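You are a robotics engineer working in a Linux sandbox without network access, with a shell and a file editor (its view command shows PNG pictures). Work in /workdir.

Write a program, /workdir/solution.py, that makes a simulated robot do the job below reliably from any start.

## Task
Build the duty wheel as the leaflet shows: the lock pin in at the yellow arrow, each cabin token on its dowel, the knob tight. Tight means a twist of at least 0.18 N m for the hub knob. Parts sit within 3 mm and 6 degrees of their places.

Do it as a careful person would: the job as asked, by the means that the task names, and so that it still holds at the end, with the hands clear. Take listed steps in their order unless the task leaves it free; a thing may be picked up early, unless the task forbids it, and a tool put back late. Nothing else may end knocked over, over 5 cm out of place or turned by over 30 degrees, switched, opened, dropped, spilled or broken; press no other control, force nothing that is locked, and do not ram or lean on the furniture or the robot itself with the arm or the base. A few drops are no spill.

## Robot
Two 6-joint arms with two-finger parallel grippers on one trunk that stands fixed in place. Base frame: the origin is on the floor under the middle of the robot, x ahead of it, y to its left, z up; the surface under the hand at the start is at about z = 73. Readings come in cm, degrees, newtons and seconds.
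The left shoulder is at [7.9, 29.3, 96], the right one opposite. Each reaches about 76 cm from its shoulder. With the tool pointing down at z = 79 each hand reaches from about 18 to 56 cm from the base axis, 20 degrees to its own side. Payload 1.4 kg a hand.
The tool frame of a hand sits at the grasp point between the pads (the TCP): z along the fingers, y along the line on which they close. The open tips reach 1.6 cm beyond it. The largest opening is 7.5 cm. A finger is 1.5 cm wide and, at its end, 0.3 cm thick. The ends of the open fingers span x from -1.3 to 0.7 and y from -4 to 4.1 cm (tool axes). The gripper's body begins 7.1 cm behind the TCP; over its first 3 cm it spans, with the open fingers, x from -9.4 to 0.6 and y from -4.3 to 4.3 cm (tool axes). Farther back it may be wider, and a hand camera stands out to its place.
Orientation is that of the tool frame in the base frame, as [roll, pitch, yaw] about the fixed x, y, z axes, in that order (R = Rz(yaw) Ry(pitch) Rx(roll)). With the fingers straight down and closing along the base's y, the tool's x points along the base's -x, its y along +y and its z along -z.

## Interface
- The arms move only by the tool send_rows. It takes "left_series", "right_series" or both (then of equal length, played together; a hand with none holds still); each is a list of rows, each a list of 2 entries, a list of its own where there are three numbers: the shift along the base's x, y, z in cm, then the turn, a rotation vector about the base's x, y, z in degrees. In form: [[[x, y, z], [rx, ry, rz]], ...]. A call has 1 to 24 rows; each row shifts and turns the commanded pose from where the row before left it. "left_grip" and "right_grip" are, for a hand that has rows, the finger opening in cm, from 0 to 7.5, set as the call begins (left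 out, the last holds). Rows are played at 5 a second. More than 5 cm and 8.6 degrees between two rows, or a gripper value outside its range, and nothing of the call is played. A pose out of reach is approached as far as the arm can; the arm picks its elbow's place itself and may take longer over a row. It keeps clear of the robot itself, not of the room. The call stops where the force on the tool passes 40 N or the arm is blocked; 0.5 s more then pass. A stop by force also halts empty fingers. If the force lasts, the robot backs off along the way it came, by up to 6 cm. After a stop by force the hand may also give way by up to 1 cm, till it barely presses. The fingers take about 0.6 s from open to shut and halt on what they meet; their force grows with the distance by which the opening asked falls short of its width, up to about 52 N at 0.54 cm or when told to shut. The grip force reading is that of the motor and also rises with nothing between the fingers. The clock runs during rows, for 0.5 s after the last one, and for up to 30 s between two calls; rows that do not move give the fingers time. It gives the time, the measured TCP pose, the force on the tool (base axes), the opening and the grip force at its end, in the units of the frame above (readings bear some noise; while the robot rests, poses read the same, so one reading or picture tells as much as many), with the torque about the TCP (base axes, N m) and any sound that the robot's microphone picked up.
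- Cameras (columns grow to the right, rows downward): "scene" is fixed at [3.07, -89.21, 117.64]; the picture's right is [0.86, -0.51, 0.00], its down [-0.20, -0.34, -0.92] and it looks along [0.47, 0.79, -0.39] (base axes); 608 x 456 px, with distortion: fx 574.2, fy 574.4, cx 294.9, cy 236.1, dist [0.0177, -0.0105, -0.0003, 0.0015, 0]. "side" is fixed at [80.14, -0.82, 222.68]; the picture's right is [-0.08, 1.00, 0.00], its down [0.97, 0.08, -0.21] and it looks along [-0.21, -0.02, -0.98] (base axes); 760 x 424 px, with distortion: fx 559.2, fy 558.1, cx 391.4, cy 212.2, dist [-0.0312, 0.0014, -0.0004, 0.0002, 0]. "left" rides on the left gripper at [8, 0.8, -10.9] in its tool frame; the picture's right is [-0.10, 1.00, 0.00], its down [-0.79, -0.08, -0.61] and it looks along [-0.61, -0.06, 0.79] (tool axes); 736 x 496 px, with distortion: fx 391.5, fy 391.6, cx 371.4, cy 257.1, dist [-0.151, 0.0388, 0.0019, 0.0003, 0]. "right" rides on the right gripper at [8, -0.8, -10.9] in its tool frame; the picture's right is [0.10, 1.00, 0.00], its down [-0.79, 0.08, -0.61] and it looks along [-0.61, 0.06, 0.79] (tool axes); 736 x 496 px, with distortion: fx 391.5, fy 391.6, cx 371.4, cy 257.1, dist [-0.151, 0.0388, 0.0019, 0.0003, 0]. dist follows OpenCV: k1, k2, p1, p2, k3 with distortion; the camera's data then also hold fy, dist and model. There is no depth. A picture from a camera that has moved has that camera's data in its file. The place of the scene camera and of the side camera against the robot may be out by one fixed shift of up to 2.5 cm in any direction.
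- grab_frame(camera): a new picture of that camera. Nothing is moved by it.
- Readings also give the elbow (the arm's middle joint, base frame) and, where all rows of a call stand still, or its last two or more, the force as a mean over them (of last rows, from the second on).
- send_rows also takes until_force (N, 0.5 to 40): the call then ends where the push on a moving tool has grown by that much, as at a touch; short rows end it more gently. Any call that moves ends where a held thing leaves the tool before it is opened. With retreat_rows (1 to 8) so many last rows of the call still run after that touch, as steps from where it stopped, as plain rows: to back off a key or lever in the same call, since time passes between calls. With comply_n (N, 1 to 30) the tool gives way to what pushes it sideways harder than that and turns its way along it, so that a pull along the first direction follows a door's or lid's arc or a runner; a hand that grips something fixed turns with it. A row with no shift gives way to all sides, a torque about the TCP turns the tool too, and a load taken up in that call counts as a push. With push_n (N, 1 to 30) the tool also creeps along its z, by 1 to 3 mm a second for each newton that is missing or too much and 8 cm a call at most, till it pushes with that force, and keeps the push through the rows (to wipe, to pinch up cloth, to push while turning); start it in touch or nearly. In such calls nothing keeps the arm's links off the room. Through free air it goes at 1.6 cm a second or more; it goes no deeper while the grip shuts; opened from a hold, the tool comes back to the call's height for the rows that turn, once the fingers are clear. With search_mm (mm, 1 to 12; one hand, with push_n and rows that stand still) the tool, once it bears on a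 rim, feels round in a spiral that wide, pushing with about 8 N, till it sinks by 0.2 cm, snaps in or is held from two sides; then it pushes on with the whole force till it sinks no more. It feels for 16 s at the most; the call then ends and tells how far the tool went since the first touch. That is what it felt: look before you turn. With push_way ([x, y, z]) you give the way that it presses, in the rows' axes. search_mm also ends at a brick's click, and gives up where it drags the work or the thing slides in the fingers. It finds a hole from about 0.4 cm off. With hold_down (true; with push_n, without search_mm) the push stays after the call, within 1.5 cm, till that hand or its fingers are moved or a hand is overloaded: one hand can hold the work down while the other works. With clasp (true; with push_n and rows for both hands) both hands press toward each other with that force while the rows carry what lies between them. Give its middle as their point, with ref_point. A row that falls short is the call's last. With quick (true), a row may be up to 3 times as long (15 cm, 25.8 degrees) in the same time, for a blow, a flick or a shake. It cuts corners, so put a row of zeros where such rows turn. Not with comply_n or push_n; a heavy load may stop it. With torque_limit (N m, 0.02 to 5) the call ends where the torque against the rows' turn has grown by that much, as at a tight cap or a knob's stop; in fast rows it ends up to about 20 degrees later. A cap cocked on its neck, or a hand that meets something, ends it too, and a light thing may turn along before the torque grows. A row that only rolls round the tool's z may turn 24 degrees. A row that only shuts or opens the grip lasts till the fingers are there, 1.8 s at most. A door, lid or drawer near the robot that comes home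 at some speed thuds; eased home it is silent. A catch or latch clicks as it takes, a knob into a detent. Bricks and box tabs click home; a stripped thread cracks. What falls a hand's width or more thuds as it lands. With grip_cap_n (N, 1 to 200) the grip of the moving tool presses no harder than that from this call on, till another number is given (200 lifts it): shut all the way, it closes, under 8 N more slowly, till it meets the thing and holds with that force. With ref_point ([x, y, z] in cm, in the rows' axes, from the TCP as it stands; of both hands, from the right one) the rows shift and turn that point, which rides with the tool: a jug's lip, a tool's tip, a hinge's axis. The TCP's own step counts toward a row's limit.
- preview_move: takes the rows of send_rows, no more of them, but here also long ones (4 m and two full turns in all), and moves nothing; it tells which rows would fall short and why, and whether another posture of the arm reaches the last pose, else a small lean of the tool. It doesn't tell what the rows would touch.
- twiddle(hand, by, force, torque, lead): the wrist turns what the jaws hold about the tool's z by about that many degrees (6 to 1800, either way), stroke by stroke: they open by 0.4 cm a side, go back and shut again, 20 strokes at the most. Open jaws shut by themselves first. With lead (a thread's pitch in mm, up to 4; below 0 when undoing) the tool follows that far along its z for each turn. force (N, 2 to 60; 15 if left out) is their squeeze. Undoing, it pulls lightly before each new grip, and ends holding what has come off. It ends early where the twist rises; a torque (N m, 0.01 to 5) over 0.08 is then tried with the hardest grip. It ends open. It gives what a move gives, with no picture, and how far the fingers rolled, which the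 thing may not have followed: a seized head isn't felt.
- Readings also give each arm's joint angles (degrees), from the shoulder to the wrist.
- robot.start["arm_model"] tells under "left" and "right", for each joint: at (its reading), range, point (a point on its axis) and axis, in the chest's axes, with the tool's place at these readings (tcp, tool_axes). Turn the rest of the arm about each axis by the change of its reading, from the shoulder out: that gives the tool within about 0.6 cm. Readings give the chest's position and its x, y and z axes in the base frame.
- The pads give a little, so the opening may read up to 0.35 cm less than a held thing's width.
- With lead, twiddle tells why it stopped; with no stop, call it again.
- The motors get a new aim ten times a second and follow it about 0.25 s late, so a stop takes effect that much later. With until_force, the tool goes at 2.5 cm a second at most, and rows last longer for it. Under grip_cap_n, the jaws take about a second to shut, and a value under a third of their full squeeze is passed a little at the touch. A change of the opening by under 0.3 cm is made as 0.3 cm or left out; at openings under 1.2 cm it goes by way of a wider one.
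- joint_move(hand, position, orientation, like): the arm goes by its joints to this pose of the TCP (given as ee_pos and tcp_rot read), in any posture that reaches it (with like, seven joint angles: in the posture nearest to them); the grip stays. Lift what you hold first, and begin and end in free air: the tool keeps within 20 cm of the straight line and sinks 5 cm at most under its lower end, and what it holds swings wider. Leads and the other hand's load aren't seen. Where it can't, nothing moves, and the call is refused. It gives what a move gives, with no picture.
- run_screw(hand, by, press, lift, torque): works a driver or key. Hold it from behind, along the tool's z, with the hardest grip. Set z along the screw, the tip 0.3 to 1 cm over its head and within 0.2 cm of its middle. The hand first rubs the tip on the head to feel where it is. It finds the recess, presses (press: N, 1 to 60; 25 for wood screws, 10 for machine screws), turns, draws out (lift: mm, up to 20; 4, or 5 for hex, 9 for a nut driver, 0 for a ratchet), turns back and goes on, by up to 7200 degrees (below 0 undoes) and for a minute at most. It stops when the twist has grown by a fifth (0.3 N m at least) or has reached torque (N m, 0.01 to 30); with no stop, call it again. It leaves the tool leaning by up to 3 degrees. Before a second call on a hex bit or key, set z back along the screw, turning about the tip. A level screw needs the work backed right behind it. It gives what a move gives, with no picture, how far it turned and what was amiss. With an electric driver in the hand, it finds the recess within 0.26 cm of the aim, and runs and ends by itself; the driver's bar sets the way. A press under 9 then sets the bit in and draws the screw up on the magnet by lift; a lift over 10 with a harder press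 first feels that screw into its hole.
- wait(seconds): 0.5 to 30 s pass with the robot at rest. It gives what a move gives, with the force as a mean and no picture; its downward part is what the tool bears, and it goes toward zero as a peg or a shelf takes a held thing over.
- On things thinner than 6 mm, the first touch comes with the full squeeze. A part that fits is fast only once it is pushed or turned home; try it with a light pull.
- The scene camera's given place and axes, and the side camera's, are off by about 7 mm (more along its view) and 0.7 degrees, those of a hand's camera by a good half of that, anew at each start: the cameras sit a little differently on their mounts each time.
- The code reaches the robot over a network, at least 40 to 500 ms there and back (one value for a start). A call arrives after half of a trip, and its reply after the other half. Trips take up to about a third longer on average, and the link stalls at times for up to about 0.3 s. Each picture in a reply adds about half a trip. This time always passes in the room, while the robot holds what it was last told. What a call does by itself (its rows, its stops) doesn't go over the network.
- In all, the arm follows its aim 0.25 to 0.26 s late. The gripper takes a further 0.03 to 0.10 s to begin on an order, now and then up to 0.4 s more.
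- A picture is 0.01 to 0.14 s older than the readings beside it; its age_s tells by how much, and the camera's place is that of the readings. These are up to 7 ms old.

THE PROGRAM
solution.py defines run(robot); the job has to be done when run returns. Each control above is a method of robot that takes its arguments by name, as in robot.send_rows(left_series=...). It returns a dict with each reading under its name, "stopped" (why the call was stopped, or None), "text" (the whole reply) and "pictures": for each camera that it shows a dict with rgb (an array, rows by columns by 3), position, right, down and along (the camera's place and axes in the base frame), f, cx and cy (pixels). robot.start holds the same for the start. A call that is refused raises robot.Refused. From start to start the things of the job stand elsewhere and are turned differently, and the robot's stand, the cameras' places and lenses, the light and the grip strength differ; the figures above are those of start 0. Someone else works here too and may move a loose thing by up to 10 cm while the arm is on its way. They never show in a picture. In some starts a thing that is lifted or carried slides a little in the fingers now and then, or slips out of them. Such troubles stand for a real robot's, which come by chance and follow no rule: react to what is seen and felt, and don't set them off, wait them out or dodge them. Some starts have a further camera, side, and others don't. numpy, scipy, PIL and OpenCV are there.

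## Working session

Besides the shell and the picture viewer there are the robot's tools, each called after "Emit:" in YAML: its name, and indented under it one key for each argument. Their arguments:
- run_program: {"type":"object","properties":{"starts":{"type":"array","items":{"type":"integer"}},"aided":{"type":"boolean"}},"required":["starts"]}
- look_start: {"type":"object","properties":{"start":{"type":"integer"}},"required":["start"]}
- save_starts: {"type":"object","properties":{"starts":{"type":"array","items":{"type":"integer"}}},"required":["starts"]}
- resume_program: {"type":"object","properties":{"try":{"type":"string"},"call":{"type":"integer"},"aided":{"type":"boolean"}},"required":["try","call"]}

Start 0 reads:
t: 0.0
left_ee_pos: [35.89, 17.37, 94.88]
left_tcp_rot: [179.5, 1.4, 179.5]
left_ft_force: [0.8, -0.1, -0.1]
left_wrist_torque: [0.02, 0.01, 0.02]
left_grip_width: 7.5
left_grasp_force: 0.0
left_joint angles: [20.7, 19.7, 0.0, 88.2, 70.9, 91.0, 20.2]
left_elbow: [16.2, 26.08, 120.9]
right_ee_pos: [34.21, -19.55, 94.78]
right_tcp_rot: [179.1, 0.4, -179.4]
right_ft_force: [-0.7, 0.5, 0.3]
right_wrist_torque: [-0.01, -0.01, 0.01]
right_grip_width: 7.5
right_grasp_force: 0.1
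right_joint angles: [17.5, 15.2, 0.0, 94.6, 69.6, 89.2, 16.8]
right_elbow: [14.5, -27.3, 121.51]
chest position: [0.01, -0.02, 95.99]
chest axes: [[1.0, 0.0, 0.0], [0.0, 1.0, 0.0], [0.0, 0.0, 1.0]]
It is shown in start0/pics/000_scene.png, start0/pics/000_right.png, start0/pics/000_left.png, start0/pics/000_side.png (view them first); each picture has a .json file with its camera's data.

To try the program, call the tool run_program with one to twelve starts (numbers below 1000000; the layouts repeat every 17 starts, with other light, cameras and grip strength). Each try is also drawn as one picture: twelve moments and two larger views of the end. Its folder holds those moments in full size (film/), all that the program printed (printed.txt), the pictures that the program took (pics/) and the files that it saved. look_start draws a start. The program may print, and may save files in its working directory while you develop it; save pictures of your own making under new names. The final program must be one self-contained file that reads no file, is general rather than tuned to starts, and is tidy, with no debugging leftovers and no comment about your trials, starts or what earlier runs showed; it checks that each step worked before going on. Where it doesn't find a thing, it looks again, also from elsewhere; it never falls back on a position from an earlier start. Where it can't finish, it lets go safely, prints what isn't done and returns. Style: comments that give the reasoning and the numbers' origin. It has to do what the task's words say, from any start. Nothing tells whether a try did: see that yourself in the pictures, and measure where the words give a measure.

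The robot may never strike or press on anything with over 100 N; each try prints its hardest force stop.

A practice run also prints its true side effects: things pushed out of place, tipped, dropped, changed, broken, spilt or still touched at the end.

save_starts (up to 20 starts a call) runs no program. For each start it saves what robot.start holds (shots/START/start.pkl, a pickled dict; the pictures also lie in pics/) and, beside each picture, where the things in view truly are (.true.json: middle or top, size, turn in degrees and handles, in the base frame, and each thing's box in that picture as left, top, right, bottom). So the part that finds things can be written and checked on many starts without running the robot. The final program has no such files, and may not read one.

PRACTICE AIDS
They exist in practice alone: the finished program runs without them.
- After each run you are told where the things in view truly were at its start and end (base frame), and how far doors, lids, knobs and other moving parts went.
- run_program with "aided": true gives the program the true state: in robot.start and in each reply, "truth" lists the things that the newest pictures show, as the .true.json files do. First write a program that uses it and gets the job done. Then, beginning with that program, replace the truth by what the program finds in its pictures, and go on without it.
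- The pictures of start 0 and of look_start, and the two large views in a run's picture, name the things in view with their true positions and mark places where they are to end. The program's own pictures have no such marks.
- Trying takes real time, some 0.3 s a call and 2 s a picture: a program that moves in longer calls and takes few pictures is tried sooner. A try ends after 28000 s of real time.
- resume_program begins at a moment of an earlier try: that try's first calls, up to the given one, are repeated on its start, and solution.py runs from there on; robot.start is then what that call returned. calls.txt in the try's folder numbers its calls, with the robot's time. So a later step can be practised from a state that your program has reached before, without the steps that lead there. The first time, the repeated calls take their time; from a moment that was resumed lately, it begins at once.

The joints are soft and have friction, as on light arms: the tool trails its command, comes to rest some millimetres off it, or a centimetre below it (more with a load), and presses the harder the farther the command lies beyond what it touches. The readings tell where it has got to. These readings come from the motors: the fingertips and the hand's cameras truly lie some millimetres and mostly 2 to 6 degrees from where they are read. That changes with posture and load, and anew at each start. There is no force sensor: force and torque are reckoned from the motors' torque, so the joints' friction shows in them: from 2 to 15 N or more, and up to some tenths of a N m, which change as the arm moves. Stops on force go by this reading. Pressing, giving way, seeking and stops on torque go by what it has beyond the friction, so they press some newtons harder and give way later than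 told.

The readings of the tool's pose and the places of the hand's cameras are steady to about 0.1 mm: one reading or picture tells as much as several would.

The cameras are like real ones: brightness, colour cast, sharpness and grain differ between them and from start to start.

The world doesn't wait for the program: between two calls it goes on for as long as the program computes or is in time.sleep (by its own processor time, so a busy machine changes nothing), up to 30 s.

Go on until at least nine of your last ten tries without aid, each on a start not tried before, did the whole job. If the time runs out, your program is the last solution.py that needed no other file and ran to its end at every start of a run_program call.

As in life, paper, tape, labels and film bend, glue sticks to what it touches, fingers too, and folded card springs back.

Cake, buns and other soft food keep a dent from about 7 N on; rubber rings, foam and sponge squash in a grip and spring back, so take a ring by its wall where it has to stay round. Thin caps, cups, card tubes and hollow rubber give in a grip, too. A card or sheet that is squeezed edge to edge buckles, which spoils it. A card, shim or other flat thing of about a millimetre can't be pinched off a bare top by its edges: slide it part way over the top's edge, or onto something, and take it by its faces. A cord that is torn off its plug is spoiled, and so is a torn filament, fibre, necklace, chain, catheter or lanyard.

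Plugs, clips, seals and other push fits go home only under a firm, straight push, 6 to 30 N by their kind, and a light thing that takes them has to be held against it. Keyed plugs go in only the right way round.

```bash
cd /workdir; ls -laR . | head -50; cat start0/pics/*.json; nproc; free -g; python3 -c "import cv2, numpy, scipy, sys; print(cv2.__version__, numpy.__version__, scipy.__version__, sys.version)"
```

```text
.:
total 16
drwxr-xr-x  4 agent agent 4096 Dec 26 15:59 .
drwxr-xr-x 22 root  root  4096 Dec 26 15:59 ..
drwxr-xr-x  2 agent agent 4096 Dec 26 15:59 pics
drwxr-xr-x  3 agent agent 4096 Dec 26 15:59 start0

./pics:
total 8
drwxr-xr-x 2 agent agent 4096 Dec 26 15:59 .
drwxr-xr-x 4 agent agent 4096 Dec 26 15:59 ..

./start0:
total 12
drwxr-xr-x 3 agent agent 4096 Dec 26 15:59 .
drwxr-xr-x 4 agent agent 4096 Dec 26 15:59 ..
drwxr-xr-x 2 agent agent 4096 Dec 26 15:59 pics

./start0/pics:
total 1716
drwxr-xr-x 2 agent agent   4096 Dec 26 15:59 .
drwxr-xr-x 3 agent agent   4096 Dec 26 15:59 ..
-rw-r--r-- 1 agent agent    268 Jan  1  1970 000_left.json
-rw-r--r-- 1 agent agent 483305 Jan  1  1970 000_left.png
-rw-r--r-- 1 agent agent    272 Jan  1  1970 000_right.json
-rw-r--r-- 1 agent agent 404851 Jan  1  1970 000_right.png
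-rw-r--r-- 1 agent agent    275 Jan  1  1970 000_scene.json
-rw-r--r-- 1 agent agent 364830 Jan  1  1970 000_scene.png
-rw-r--r-- 1 agent agent    273 Jan  1  1970 000_side.json
-rw-r--r-- 1 agent agent 471244 Jan  1  1970 000_side.png
{"position": [27.6, 18.21, 105.7], "right": [0.1082, 0.994, 0.0104], "down": [0.7718, -0.0906, 0.6294], "along": [0.6266, -0.06, -0.777], "f": 391.5, "cx": 371.4, "cy": 257.1, "fy": 391.6, "dist": [-0.151, 0.0388, 0.0019, 0.0003, 0], "model": "radial", "age_s": 0.033}{"position": [26.1, -20.79, 105.66], "right": [-0.107, 0.9942, 0.0157], "down": [0.7834, 0.0746, 0.6171], "along": [0.6123, 0.0784, -0.7867], "f": 391.5, "cx": 371.4, "cy": 257.1, "fy": 391.6, "dist": [-0.151, 0.0388, 0.0019, 0.0003, 0], "model": "radial", "age_s": 0.043}{"position": [3.07, -89.21, 117.64], "right": [0.8581, -0.5135, 0.0], "down": [-0.2026, -0.3386, -0.9188], "along": [0.4719, 0.7884, -0.3946], "f": 574.2, "cx": 294.9, "cy": 236.1, "fy": 574.4, "dist": [0.0177, -0.0105, -0.0003, 0.0015, 0], "model": "radial", "age_s": 0.073}{"position": [80.14, -0.82, 222.68], "right": [-0.0768, 0.997, 0.0], "down": [0.9743, 0.0751, -0.2124], "along": [-0.2118, -0.0163, -0.9772], "f": 559.2, "cx": 391.4, "cy": 212.2, "fy": 558.1, "dist": [-0.0312, 0.0014, -0.0004, 0.0002, 0], "model": "radial", "age_s": 0.09}2
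               total        used        free      shared  buff/cache   available
Mem:               3           0           3           0           0           3
Swap:              0           0           0
4.12.0 2.3.5 1.16.1 3.13.15 (main, Aug  5 2026, 12:25:43) [GCC 15.3.0]
```

View /workdir/start0/pics/000_scene.png

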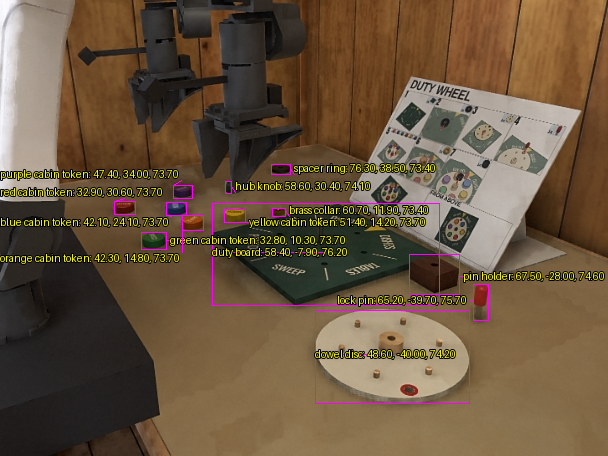

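View /workdir/start0/pics/000_right.png

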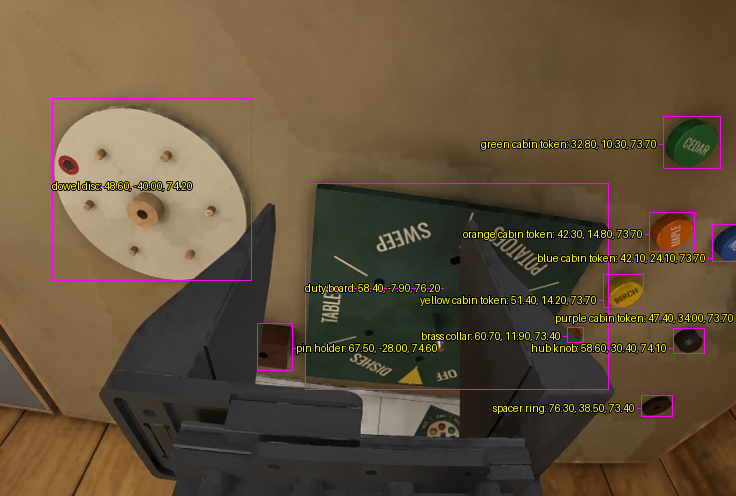

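View /workdir/start0/pics/000_left.png

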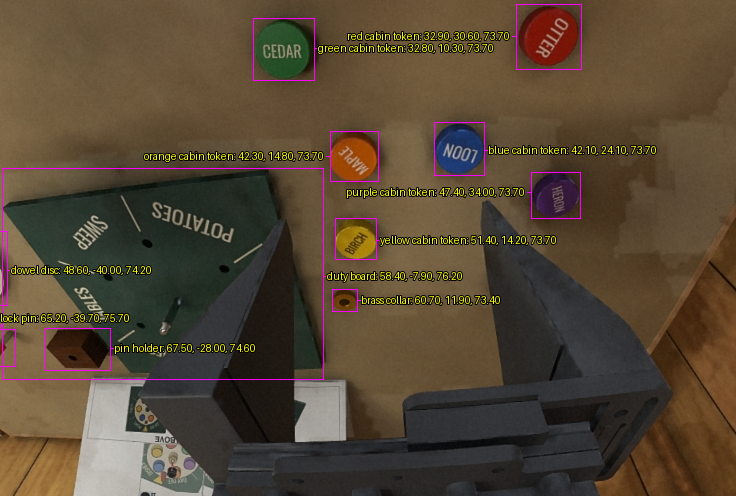

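View /workdir/start0/pics/000_side.png

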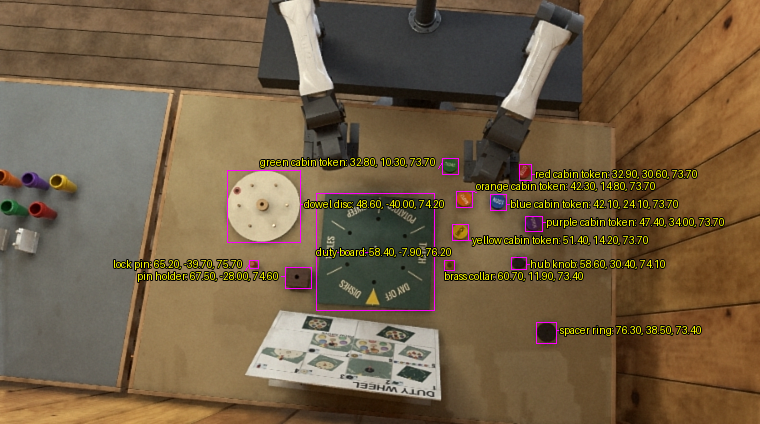

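Emit:
save_starts:
  starts: [0,1,2,3,4,5,6,7,8,9,10,11,12,13,14,15,16]

```text
shots/0: start.pkl, pics/000_scene.true.json, pics/000_right.true.json, pics/000_left.true.json, pics/000_side.true.json
shots/1: start.pkl, pics/000_scene.true.json, pics/000_right.true.json, pics/000_left.true.json, pics/000_side.true.json
shots/2: start.pkl, pics/000_scene.true.json, pics/000_right.true.json, pics/000_left.true.json, pics/000_side.true.json
shots/3: start.pkl, pics/000_scene.true.json, pics/000_right.true.json, pics/000_left.true.json, pics/000_side.true.json
shots/4: start.pkl, pics/000_scene.true.json, pics/000_right.true.json, pics/000_left.true.json, pics/000_side.true.json
shots/5: start.pkl, pics/000_scene.true.json, pics/000_right.true.json, pics/000_left.true.json, pics/000_side.true.json
shots/6: start.pkl, pics/000_scene.true.json, pics/000_right.true.json, pics/000_left.true.json, pics/000_side.true.json
shots/7: start.pkl, pics/000_scene.true.json, pics/000_right.true.json, pics/000_left.true.json, pics/000_side.true.json
shots/8: start.pkl, pics/000_scene.true.json, pics/000_right.true.json, pics/000_left.true.json, pics/000_side.true.json
shots/9: start.pkl, pics/000_scene.true.json, pics/000_right.true.json, pics/000_left.true.json, pics/000_side.true.json
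shots/10: start.pkl, pics/000_scene.true.json, pics/000_right.true.json, pics/000_left.true.json, pics/000_side.true.json
shots/11: start.pkl, pics/000_scene.true.json, pics/000_right.true.json, pics/000_left.true.json, pics/000_side.true.json
shots/12: start.pkl, pics/000_scene.true.json, pics/000_right.true.json, pics/000_left.true.json, pics/000_side.true.json
shots/13: start.pkl, pics/000_scene.true.json, pics/000_right.true.json, pics/000_left.true.json, pics/000_side.true.json
shots/14: start.pkl, pics/000_scene.true.json, pics/000_right.true.json, pics/000_left.true.json, pics/000_side.true.json
shots/15: start.pkl, pics/000_scene.true.json, pics/000_right.true.json, pics/000_left.true.json, pics/000_side.true.json
shots/16: start.pkl, pics/000_scene.true.json, pics/000_right.true.json, pics/000_left.true.json, pics/000_side.true.json
```

```bash
cd /workdir; ls -R shots/0 pics; cat shots/0/pics/000_side.true.json; python3 -c "
import pickle
s=pickle.load(open('shots/0/start.pkl','rb'))
for k,v in s.items():
    if k=='pictures':
        for c,p in v.items(): print(c,{a:(b if a!='rgb' else b.shape) for a,b in p.items()})
    else: print(k,repr(v))
"
```

```text
pics:

shots/0:
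pics
start.pkl

shots/0/pics:
000_left.json
000_left.png
000_left.true.json
000_right.json
000_right.png
000_right.true.json
000_scene.json
000_scene.png
000_scene.true.json
000_side.json
000_side.png
000_side.true.json
{"time_s": 0.0, "things": [{"name": "duty board", "centre": [58.4, -7.9, 76.2], "size": [30.0, 30.0, 6.4], "yaw": -89.0, "tilt": 0, "foot_top_z": [73.0, 79.5], "box": [316, 193, 434, 310]}, {"name": "spacer ring", "centre": [76.3, 38.5, 73.4], "size": [5.0, 5.0, 0.9], "yaw": 67.0, "tilt": 0, "foot_top_z": [73.0, 73.9], "box": [536, 322, 556, 343]}, {"name": "brass collar", "centre": [60.7, 11.9, 73.4], "size": [2.8, 2.8, 0.8], "yaw": -41.0, "tilt": 0, "foot_top_z": [73.0, 73.8], "box": [444, 260, 454, 270]}, {"name": "dowel disc", "centre": [48.6, -40.0, 74.2], "size": [20.0, 20.0, 2.4], "yaw": 155.0, "tilt": 0, "foot_top_z": [73.0, 75.4], "box": [227, 170, 300, 242]}, {"name": "lock pin", "centre": [65.2, -39.7, 75.7], "size": [1.8, 1.8, 5.5], "yaw": -122.0, "tilt": 0, "foot_top_z": [73.0, 78.5], "box": [249, 260, 258, 268]}, {"name": "blue cabin token", "centre": [42.1, 24.1, 73.7], "size": [4.2, 4.2, 1.5], "yaw": -107.0, "tilt": 0, "foot_top_z": [73.0, 74.5], "box": [490, 194, 506, 210]}, {"name": "yellow cabin token", "centre": [51.4, 14.2, 73.7], "size": [4.2, 4.2, 1.5], "yaw": 142.0, "tilt": 0, "foot_top_z": [73.0, 74.5], "box": [452, 224, 468, 240]}, {"name": "red cabin token", "centre": [32.9, 30.6, 73.7], "size": [4.2, 4.2, 1.5], "yaw": -29.0, "tilt": 0, "foot_top_z": [73.0, 74.5], "box": [519, 164, 531, 180]}, {"name": "green cabin token", "centre": [32.8, 10.3, 73.7], "size": [4.2, 4.2, 1.5], "yaw": 84.0, "tilt": 0, "foot_top_z": [73.0, 74.5], "box": [442, 158, 458, 174]}, {"name": "purple cabin token", "centre": [47.4, 34.0, 73.7], "size": [4.2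, 4.2, 1.5], "yaw": 19.0, "tilt": 0, "foot_top_z": [73.0, 74.5], "box": [525, 216, 542, 231]}, {"name": "orange cabin token", "centre": [42.3, 14.8, 73.7], "size": [4.2, 4.2, 1.5], "yaw": -143.0, "tilt": 0, "foot_top_z": [73.0, 74.5], "box": [456, 191, 472, 207]}, {"name": "hub knob", "centre": [58.6, 30.4, 74.1], "size": [3.4, 3.4, 2.2], "yaw": -72.0, "tilt": 0, "foot_top_z": [73.0, 75.2], "box": [511, 257, 526, 269]}, {"name": "pin holder", "centre": [67.5, -28.0, 74.6], "size": [6.0, 5.0, 3.2], "yaw": -90.0, "tilt": 0, "foot_top_z": [73.0, 76.2], "box": [285, 267, 311, 288]}]}stopped None
text 't: 0.0\nleft_ee_pos: [35.89, 17.37, 94.88]\nleft_tcp_rot: [179.5, 1.4, 179.5]\nleft_ft_force: [0.8, -0.1, -0.1]\nleft_wrist_torque: [0.02, 0.01, 0.02]\nleft_grip_width: 7.5\nleft_grasp_force: 0.0\nleft_joint angles: [20.7, 19.7, 0.0, 88.2, 70.9, 91.0, 20.2]\nleft_elbow: [16.2, 26.08, 120.9]\nright_ee_pos: [34.21, -19.55, 94.78]\nright_tcp_rot: [179.1, 0.4, -179.4]\nright_ft_force: [-0.7, 0.5, 0.3]\nright_wrist_torque: [-0.01, -0.01, 0.01]\nright_grip_width: 7.5\nright_grasp_force: 0.1\nright_joint angles: [17.5, 15.2, 0.0, 94.6, 69.6, 89.2, 16.8]\nright_elbow: [14.5, -27.3, 121.51]\nchest position: [0.01, -0.02, 95.99]\nchest axes: [[1.0, 0.0, 0.0], [0.0, 1.0, 0.0], [0.0, 0.0, 1.0]]'
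t 0.0
left_ee_pos [35.89, 17.37, 94.88]
left_tcp_rot [179.5, 1.4, 179.5]
left_ft_force [0.8, -0.1, -0.1]
left_wrist_torque [0.02, 0.01, 0.02]
left_grip_width 7.5
left_grasp_force 0.0
left_joint angles [20.7, 19.7, 0.0, 88.2, 70.9, 91.0, 20.2]
left_elbow [16.2, 26.08, 120.9]
right_ee_pos [34.21, -19.55, 94.78]
right_tcp_rot [179.1, 0.4, -179.4]
right_ft_force [-0.7, 0.5, 0.3]
right_wrist_torque [-0.01, -0.01, 0.01]
right_grip_width 7.5
right_grasp_force 0.1
right_joint angles [17.5, 15.2, 0.0, 94.6, 69.6, 89.2, 16.8]
right_elbow [14.5, -27.3, 121.51]
chest position [0.01, -0.02, 95.99]
chest axes [[1.0, 0.0, 0.0], [0.0, 1.0, 0.0], [0.0, 0.0, 1.0]]
scene {'position': array([  3.07, -89.21, 117.64]), 'right': array([ 0.8581, -0.5135,  0.    ]), 'down': array([-0.2026, -0.3386, -0.9188]), 'along': array([ 0.4719,  0.7884, -0.3946]), 'f': 574.2, 'cx': 294.9, 'cy': 236.1, 'fy': 574.4, 'dist': array([ 0.0177, -0.0105, -0.0003,  0.0015,  0.    ]), 'model': 'radial', 'age_s': 0.073, 'rgb': (456, 608, 3)}
right {'position': array([ 26.1 , -20.79, 105.66]), 'right': array([-0.107 ,  0.9942,  0.0157]), 'down': array([0.7834, 0.0746, 0.6171]), 'along': array([ 0.6123,  0.0784, -0.7867]), 'f': 391.5, 'cx': 371.4, 'cy': 257.1, 'fy': 391.6, 'dist': array([-0.151 ,  0.0388,  0.0019,  0.0003,  0.    ]), 'model': 'radial', 'age_s': 0.043, 'rgb': (496, 736, 3)}
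left {'position': array([ 27.6 ,  18.21, 105.7 ]), 'right': array([0.1082, 0.994 , 0.0104]), 'down': array([ 0.7718, -0.0906,  0.6294]), 'along': array([ 0.6266, -0.06  , -0.777 ]), 'f': 391.5, 'cx': 371.4, 'cy': 257.1, 'fy': 391.6, 'dist': array([-0.151 ,  0.0388,  0.0019,  0.0003,  0.    ]), 'model': 'radial', 'age_s': 0.033, 'rgb': (496, 736, 3)}
side {'position': array([ 80.14,  -0.82, 222.68]), 'right': array([-0.0768,  0.997 ,  0.    ]), 'down': array([ 0.9743,  0.0751, -0.2124]), 'along': array([-0.2118, -0.0163, -0.9772]), 'f': 559.2, 'cx': 391.4, 'cy': 212.2, 'fy': 558.1, 'dist': array([-0.0312,  0.0014, -0.0004,  0.0002,  0.    ]), 'model': 'radial', 'age_s': 0.09, 'rgb': (424, 760, 3)}
arm_model {'left': {'at': [20.73, 19.73, 0.0, 88.2, 70.88, 90.95, 20.18], 'range': [[-148.0, 173.0], [-88.0, 118.0], [0.0, 0.0], [2.0, 175.0], [-88.0, 88.0], [2.0, 178.0], [-118.0, 118.0]], 'point': [[6.0, 30.0, -4.09], [7.87, 29.29, 0.0], [7.87, 29.29, 0.0], [16.2, 26.14, 24.85], [39.73, 17.23, 23.02], [43.57, 15.78, 15.7], [39.97, 17.21, 12.09]], 'axis': [[0.0, 0.0, -1.0], [0.3539, 0.9353, 0.0], [0.0, 0.0, 0.0], [0.3539, 0.9353, 0.0], [0.3539, 0.9353, 0.0], [0.9351, -0.3538, 0.0208], [-0.0254, -0.0082, 0.9996]], 'slides': [False, False, False, False, False, False, False], 'tcp': [35.9, 17.36, -1.12], 'tool_axes': [[-0.9996, 0.0095, -0.0253], [0.0093, 0.9999, 0.0084], [0.0254, 0.0082, -0.9996]]}, 'right': {'at': [17.48, 15.18, 0.0, 94.59, 69.58, 89.23, 16.85], 'range': [[-148.0, 173.0], [-88.0, 118.0], [0.0, 0.0], [2.0, 175.0], [-88.0, 88.0], [2.0, 178.0], [-118.0, 118.0]], 'point': [[6.0, -30.0, -4.09], [7.91, -29.4, 0.0], [7.91, -29.4, 0.0], [14.5, -27.32, 25.48], [38.43, -19.79, 22.84], [42.28, -18.58, 15.48], [38.53, -19.71, 11.91]], 'axis': [[0.0, 0.0, 1.0], [-0.3003, 0.9538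, 0.0], [0.0, 0.0, 0.0], [-0.3003, 0.9538, 0.0], [-0.3003, 0.9538, 0.0], [-0.9538, -0.3003, -0.0114], [0.0068, 0.0162, -0.9998]], 'slides': [False, False, False, False, False, False, False], 'tcp': [34.22, -19.54, -1.22], 'tool_axes': [[-0.9999, -0.011, -0.007], [-0.0111, 0.9998, 0.0161], [0.0068, 0.0162, -0.9998]]}}
```

```bash
cd /workdir; mkdir -p w; python3 -c "
import pickle,cv2,numpy as np
for s in range(17):
    d=pickle.load(open(f'shots/{s}/start.pkl','rb'))
    print(s,list(d['pictures']), d['pictures']['scene']['position'], d['pictures'].get('side',{}).get('position'),d['left_ee_pos'],d['right_ee_pos'],d['chest position'], [p['rgb'].shape for p in d['pictures'].values()])
im=cv2.imread('shots/0/pics/000_scene.png')
cv2.imwrite('w/a.png',cv2.resize(im[60:290,340:600],None,fx=4,fy=4,interpolation=cv2.INTER_CUBIC))
ims=[cv2.resize(cv2.imread(f'shots/{s}/pics/000_scene.png'),(608,456)) for s in range(9)]
cv2.imwrite('w/b.png',np.vstack([np.hstack(ims[i*3:i*3+3]) for i in range(3)]))
ims=[cv2.resize(cv2.imread(f'shots/{s}/pics/000_side.png'),(608,400)) for s in range(9)]
cv2.imwrite('w/c.png',np.vstack([np.hstack(ims[i*3:i*3+3]) for i in range(3)]))
"
```

```text
0 ['scene', 'right', 'left', 'side'] [  3.07 -89.21 117.64] [ 80.14  -0.82 222.68] [35.89, 17.37, 94.88] [34.21, -19.55, 94.78] [0.01, -0.02, 95.99] [(456, 608, 3), (496, 736, 3), (496, 736, 3), (424, 760, 3)]
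1 ['scene', 'right', 'left', 'side'] [ 12.75 -87.09 106.45] [ 18.19  -2.08 185.72] [29.03, 56.09, 94.99] [31.57, -11.43, 97.86] [-0.01, 0.01, 95.99] [(456, 608, 3), (496, 736, 3), (496, 736, 3), (424, 760, 3)]
2 ['scene', 'right', 'left', 'side'] [  7.13 -90.74 109.12] [ 26.26  -3.54 183.28] [34.92, 19.2, 94.88] [29.83, -14.89, 100.76] [0.02, 0.01, 96.01] [(456, 608, 3), (496, 736, 3), (496, 736, 3), (424, 760, 3)]
3 ['scene', 'right', 'left', 'side'] [ 19.84 -84.75 107.67] [ 69.75  -9.99 181.08] [32.43, 23.11, 94.77] [31.83, -9.34, 94.86] [0.01, 0.01, 96.0] [(456, 608, 3), (496, 736, 3), (496, 736, 3), (424, 760, 3)]
4 ['scene', 'right', 'left', 'side'] [  27.84 -100.34  121.38] [ 22.61  -5.08 190.62] [35.12, 49.23, 94.87] [38.6, -19.87, 94.82] [-0.0, -0.01, 96.0] [(456, 608, 3), (496, 736, 3), (496, 736, 3), (424, 760, 3)]
5 ['scene', 'right', 'left', 'side'] [ 10.   -75.99 116.02] [ 29.69   6.51 183.57] [21.78, 50.49, 100.87] [27.33, -4.12, 94.73] [-0.0, -0.0, 96.0] [(456, 608, 3), (496, 736, 3), (496, 736, 3), (424, 760, 3)]
6 ['scene', 'right', 'left', 'side'] [ -1.75 -86.72 113.25] [ 28.13 -28.38 180.93] [30.37, 14.8, 99.99] [25.17, -10.42, 101.64] [0.01, 0.0, 96.01] [(456, 608, 3), (496, 736, 3), (496, 736, 3), (424, 760, 3)]
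7 ['scene', 'right', 'left', 'side'] [ 28.19 -84.9  129.29] [ 20.11 -15.39 184.84] [35.64, 28.19, 94.81] [26.89, -1.11, 95.05] [0.02, 0.0, 96.0] [(456, 608, 3), (496, 736, 3), (496, 736, 3), (424, 760, 3)]
8 ['scene', 'right', 'left', 'side'] [  5.52 -91.03 105.55] [ 39.28  39.72 215.51] [35.58, 17.15, 94.89] [30.53, -13.13, 99.47] [-0.01, 0.01, 96.0] [(456, 608, 3), (496, 736, 3), (496, 736, 3), (424, 760, 3)]
9 ['scene', 'right', 'left', 'side'] [ -0.25 -80.63 116.57] [ 73.6   22.89 212.5 ] [34.62, 19.58, 94.8] [25.5, -8.98, 99.58] [-0.0, -0.01, 96.0] [(456, 608, 3), (496, 736, 3), (496, 736, 3), (424, 760, 3)]
10 ['scene', 'right', 'left', 'side'] [ 26.93 -85.05 108.15] [ 46.07 -20.54 179.63] [35.44, 25.74, 97.44] [32.92, -7.43, 94.83] [-0.01, -0.02, 95.99] [(456, 608, 3), (496, 736, 3), (496, 736, 3), (424, 760, 3)]
11 ['scene', 'right', 'left', 'side'] [  8.67 -87.53 123.22] [ 43.89  -2.77 190.87] [32.37, 52.44, 94.99] [36.16, -15.44, 94.88] [0.03, -0.01, 96.0] [(456, 608, 3), (496, 736, 3), (496, 736, 3), (424, 760, 3)]
12 ['scene', 'right', 'left', 'side'] [  6.44 -83.69 108.01] [ 49.03  30.39 180.7 ] [35.75, 17.59, 94.9] [32.11, -8.8, 95.01] [-0.01, 0.01, 95.98] [(456, 608, 3), (496, 736, 3), (496, 736, 3), (424, 760, 3)]
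13 ['scene', 'right', 'left', 'side'] [ 29.53 -95.99 122.9 ] [  9.99   6.79 180.98] [27.21, 45.05, 99.59] [31.05, -11.89, 97.02] [-0.02, 0.0, 96.0] [(456, 608, 3), (496, 736, 3), (496, 736, 3), (424, 760, 3)]
14 ['scene', 'right', 'left', 'side'] [ 16.32 -88.2  107.91] [ 23.19 -10.91 181.51] [26.45, 45.91, 99.19] [31.72, -10.23, 94.77] [-0.01, -0.01, 95.99] [(456, 608, 3), (496, 736, 3), (496, 736, 3), (424, 760, 3)]
15 ['scene', 'right', 'left', 'side'] [ -5.01 -82.92 122.06] [ 59.51  -9.85 187.8 ] [27.3, 44.98, 99.02] [37.49, -21.92, 94.86] [-0.02, -0.01, 96.01] [(456, 608, 3), (496, 736, 3), (496, 736, 3), (424, 760, 3)]
16 ['scene', 'right', 'left', 'side'] [  12.93 -101.16  117.25] [ 27.04 -19.82 187.17] [31.4, 10.62, 94.88] [31.26, -24.3, 102.56] [0.0, 0.0, 95.99] [(456, 608, 3), (496, 736, 3), (496, 736, 3), (424, 760, 3)]
```

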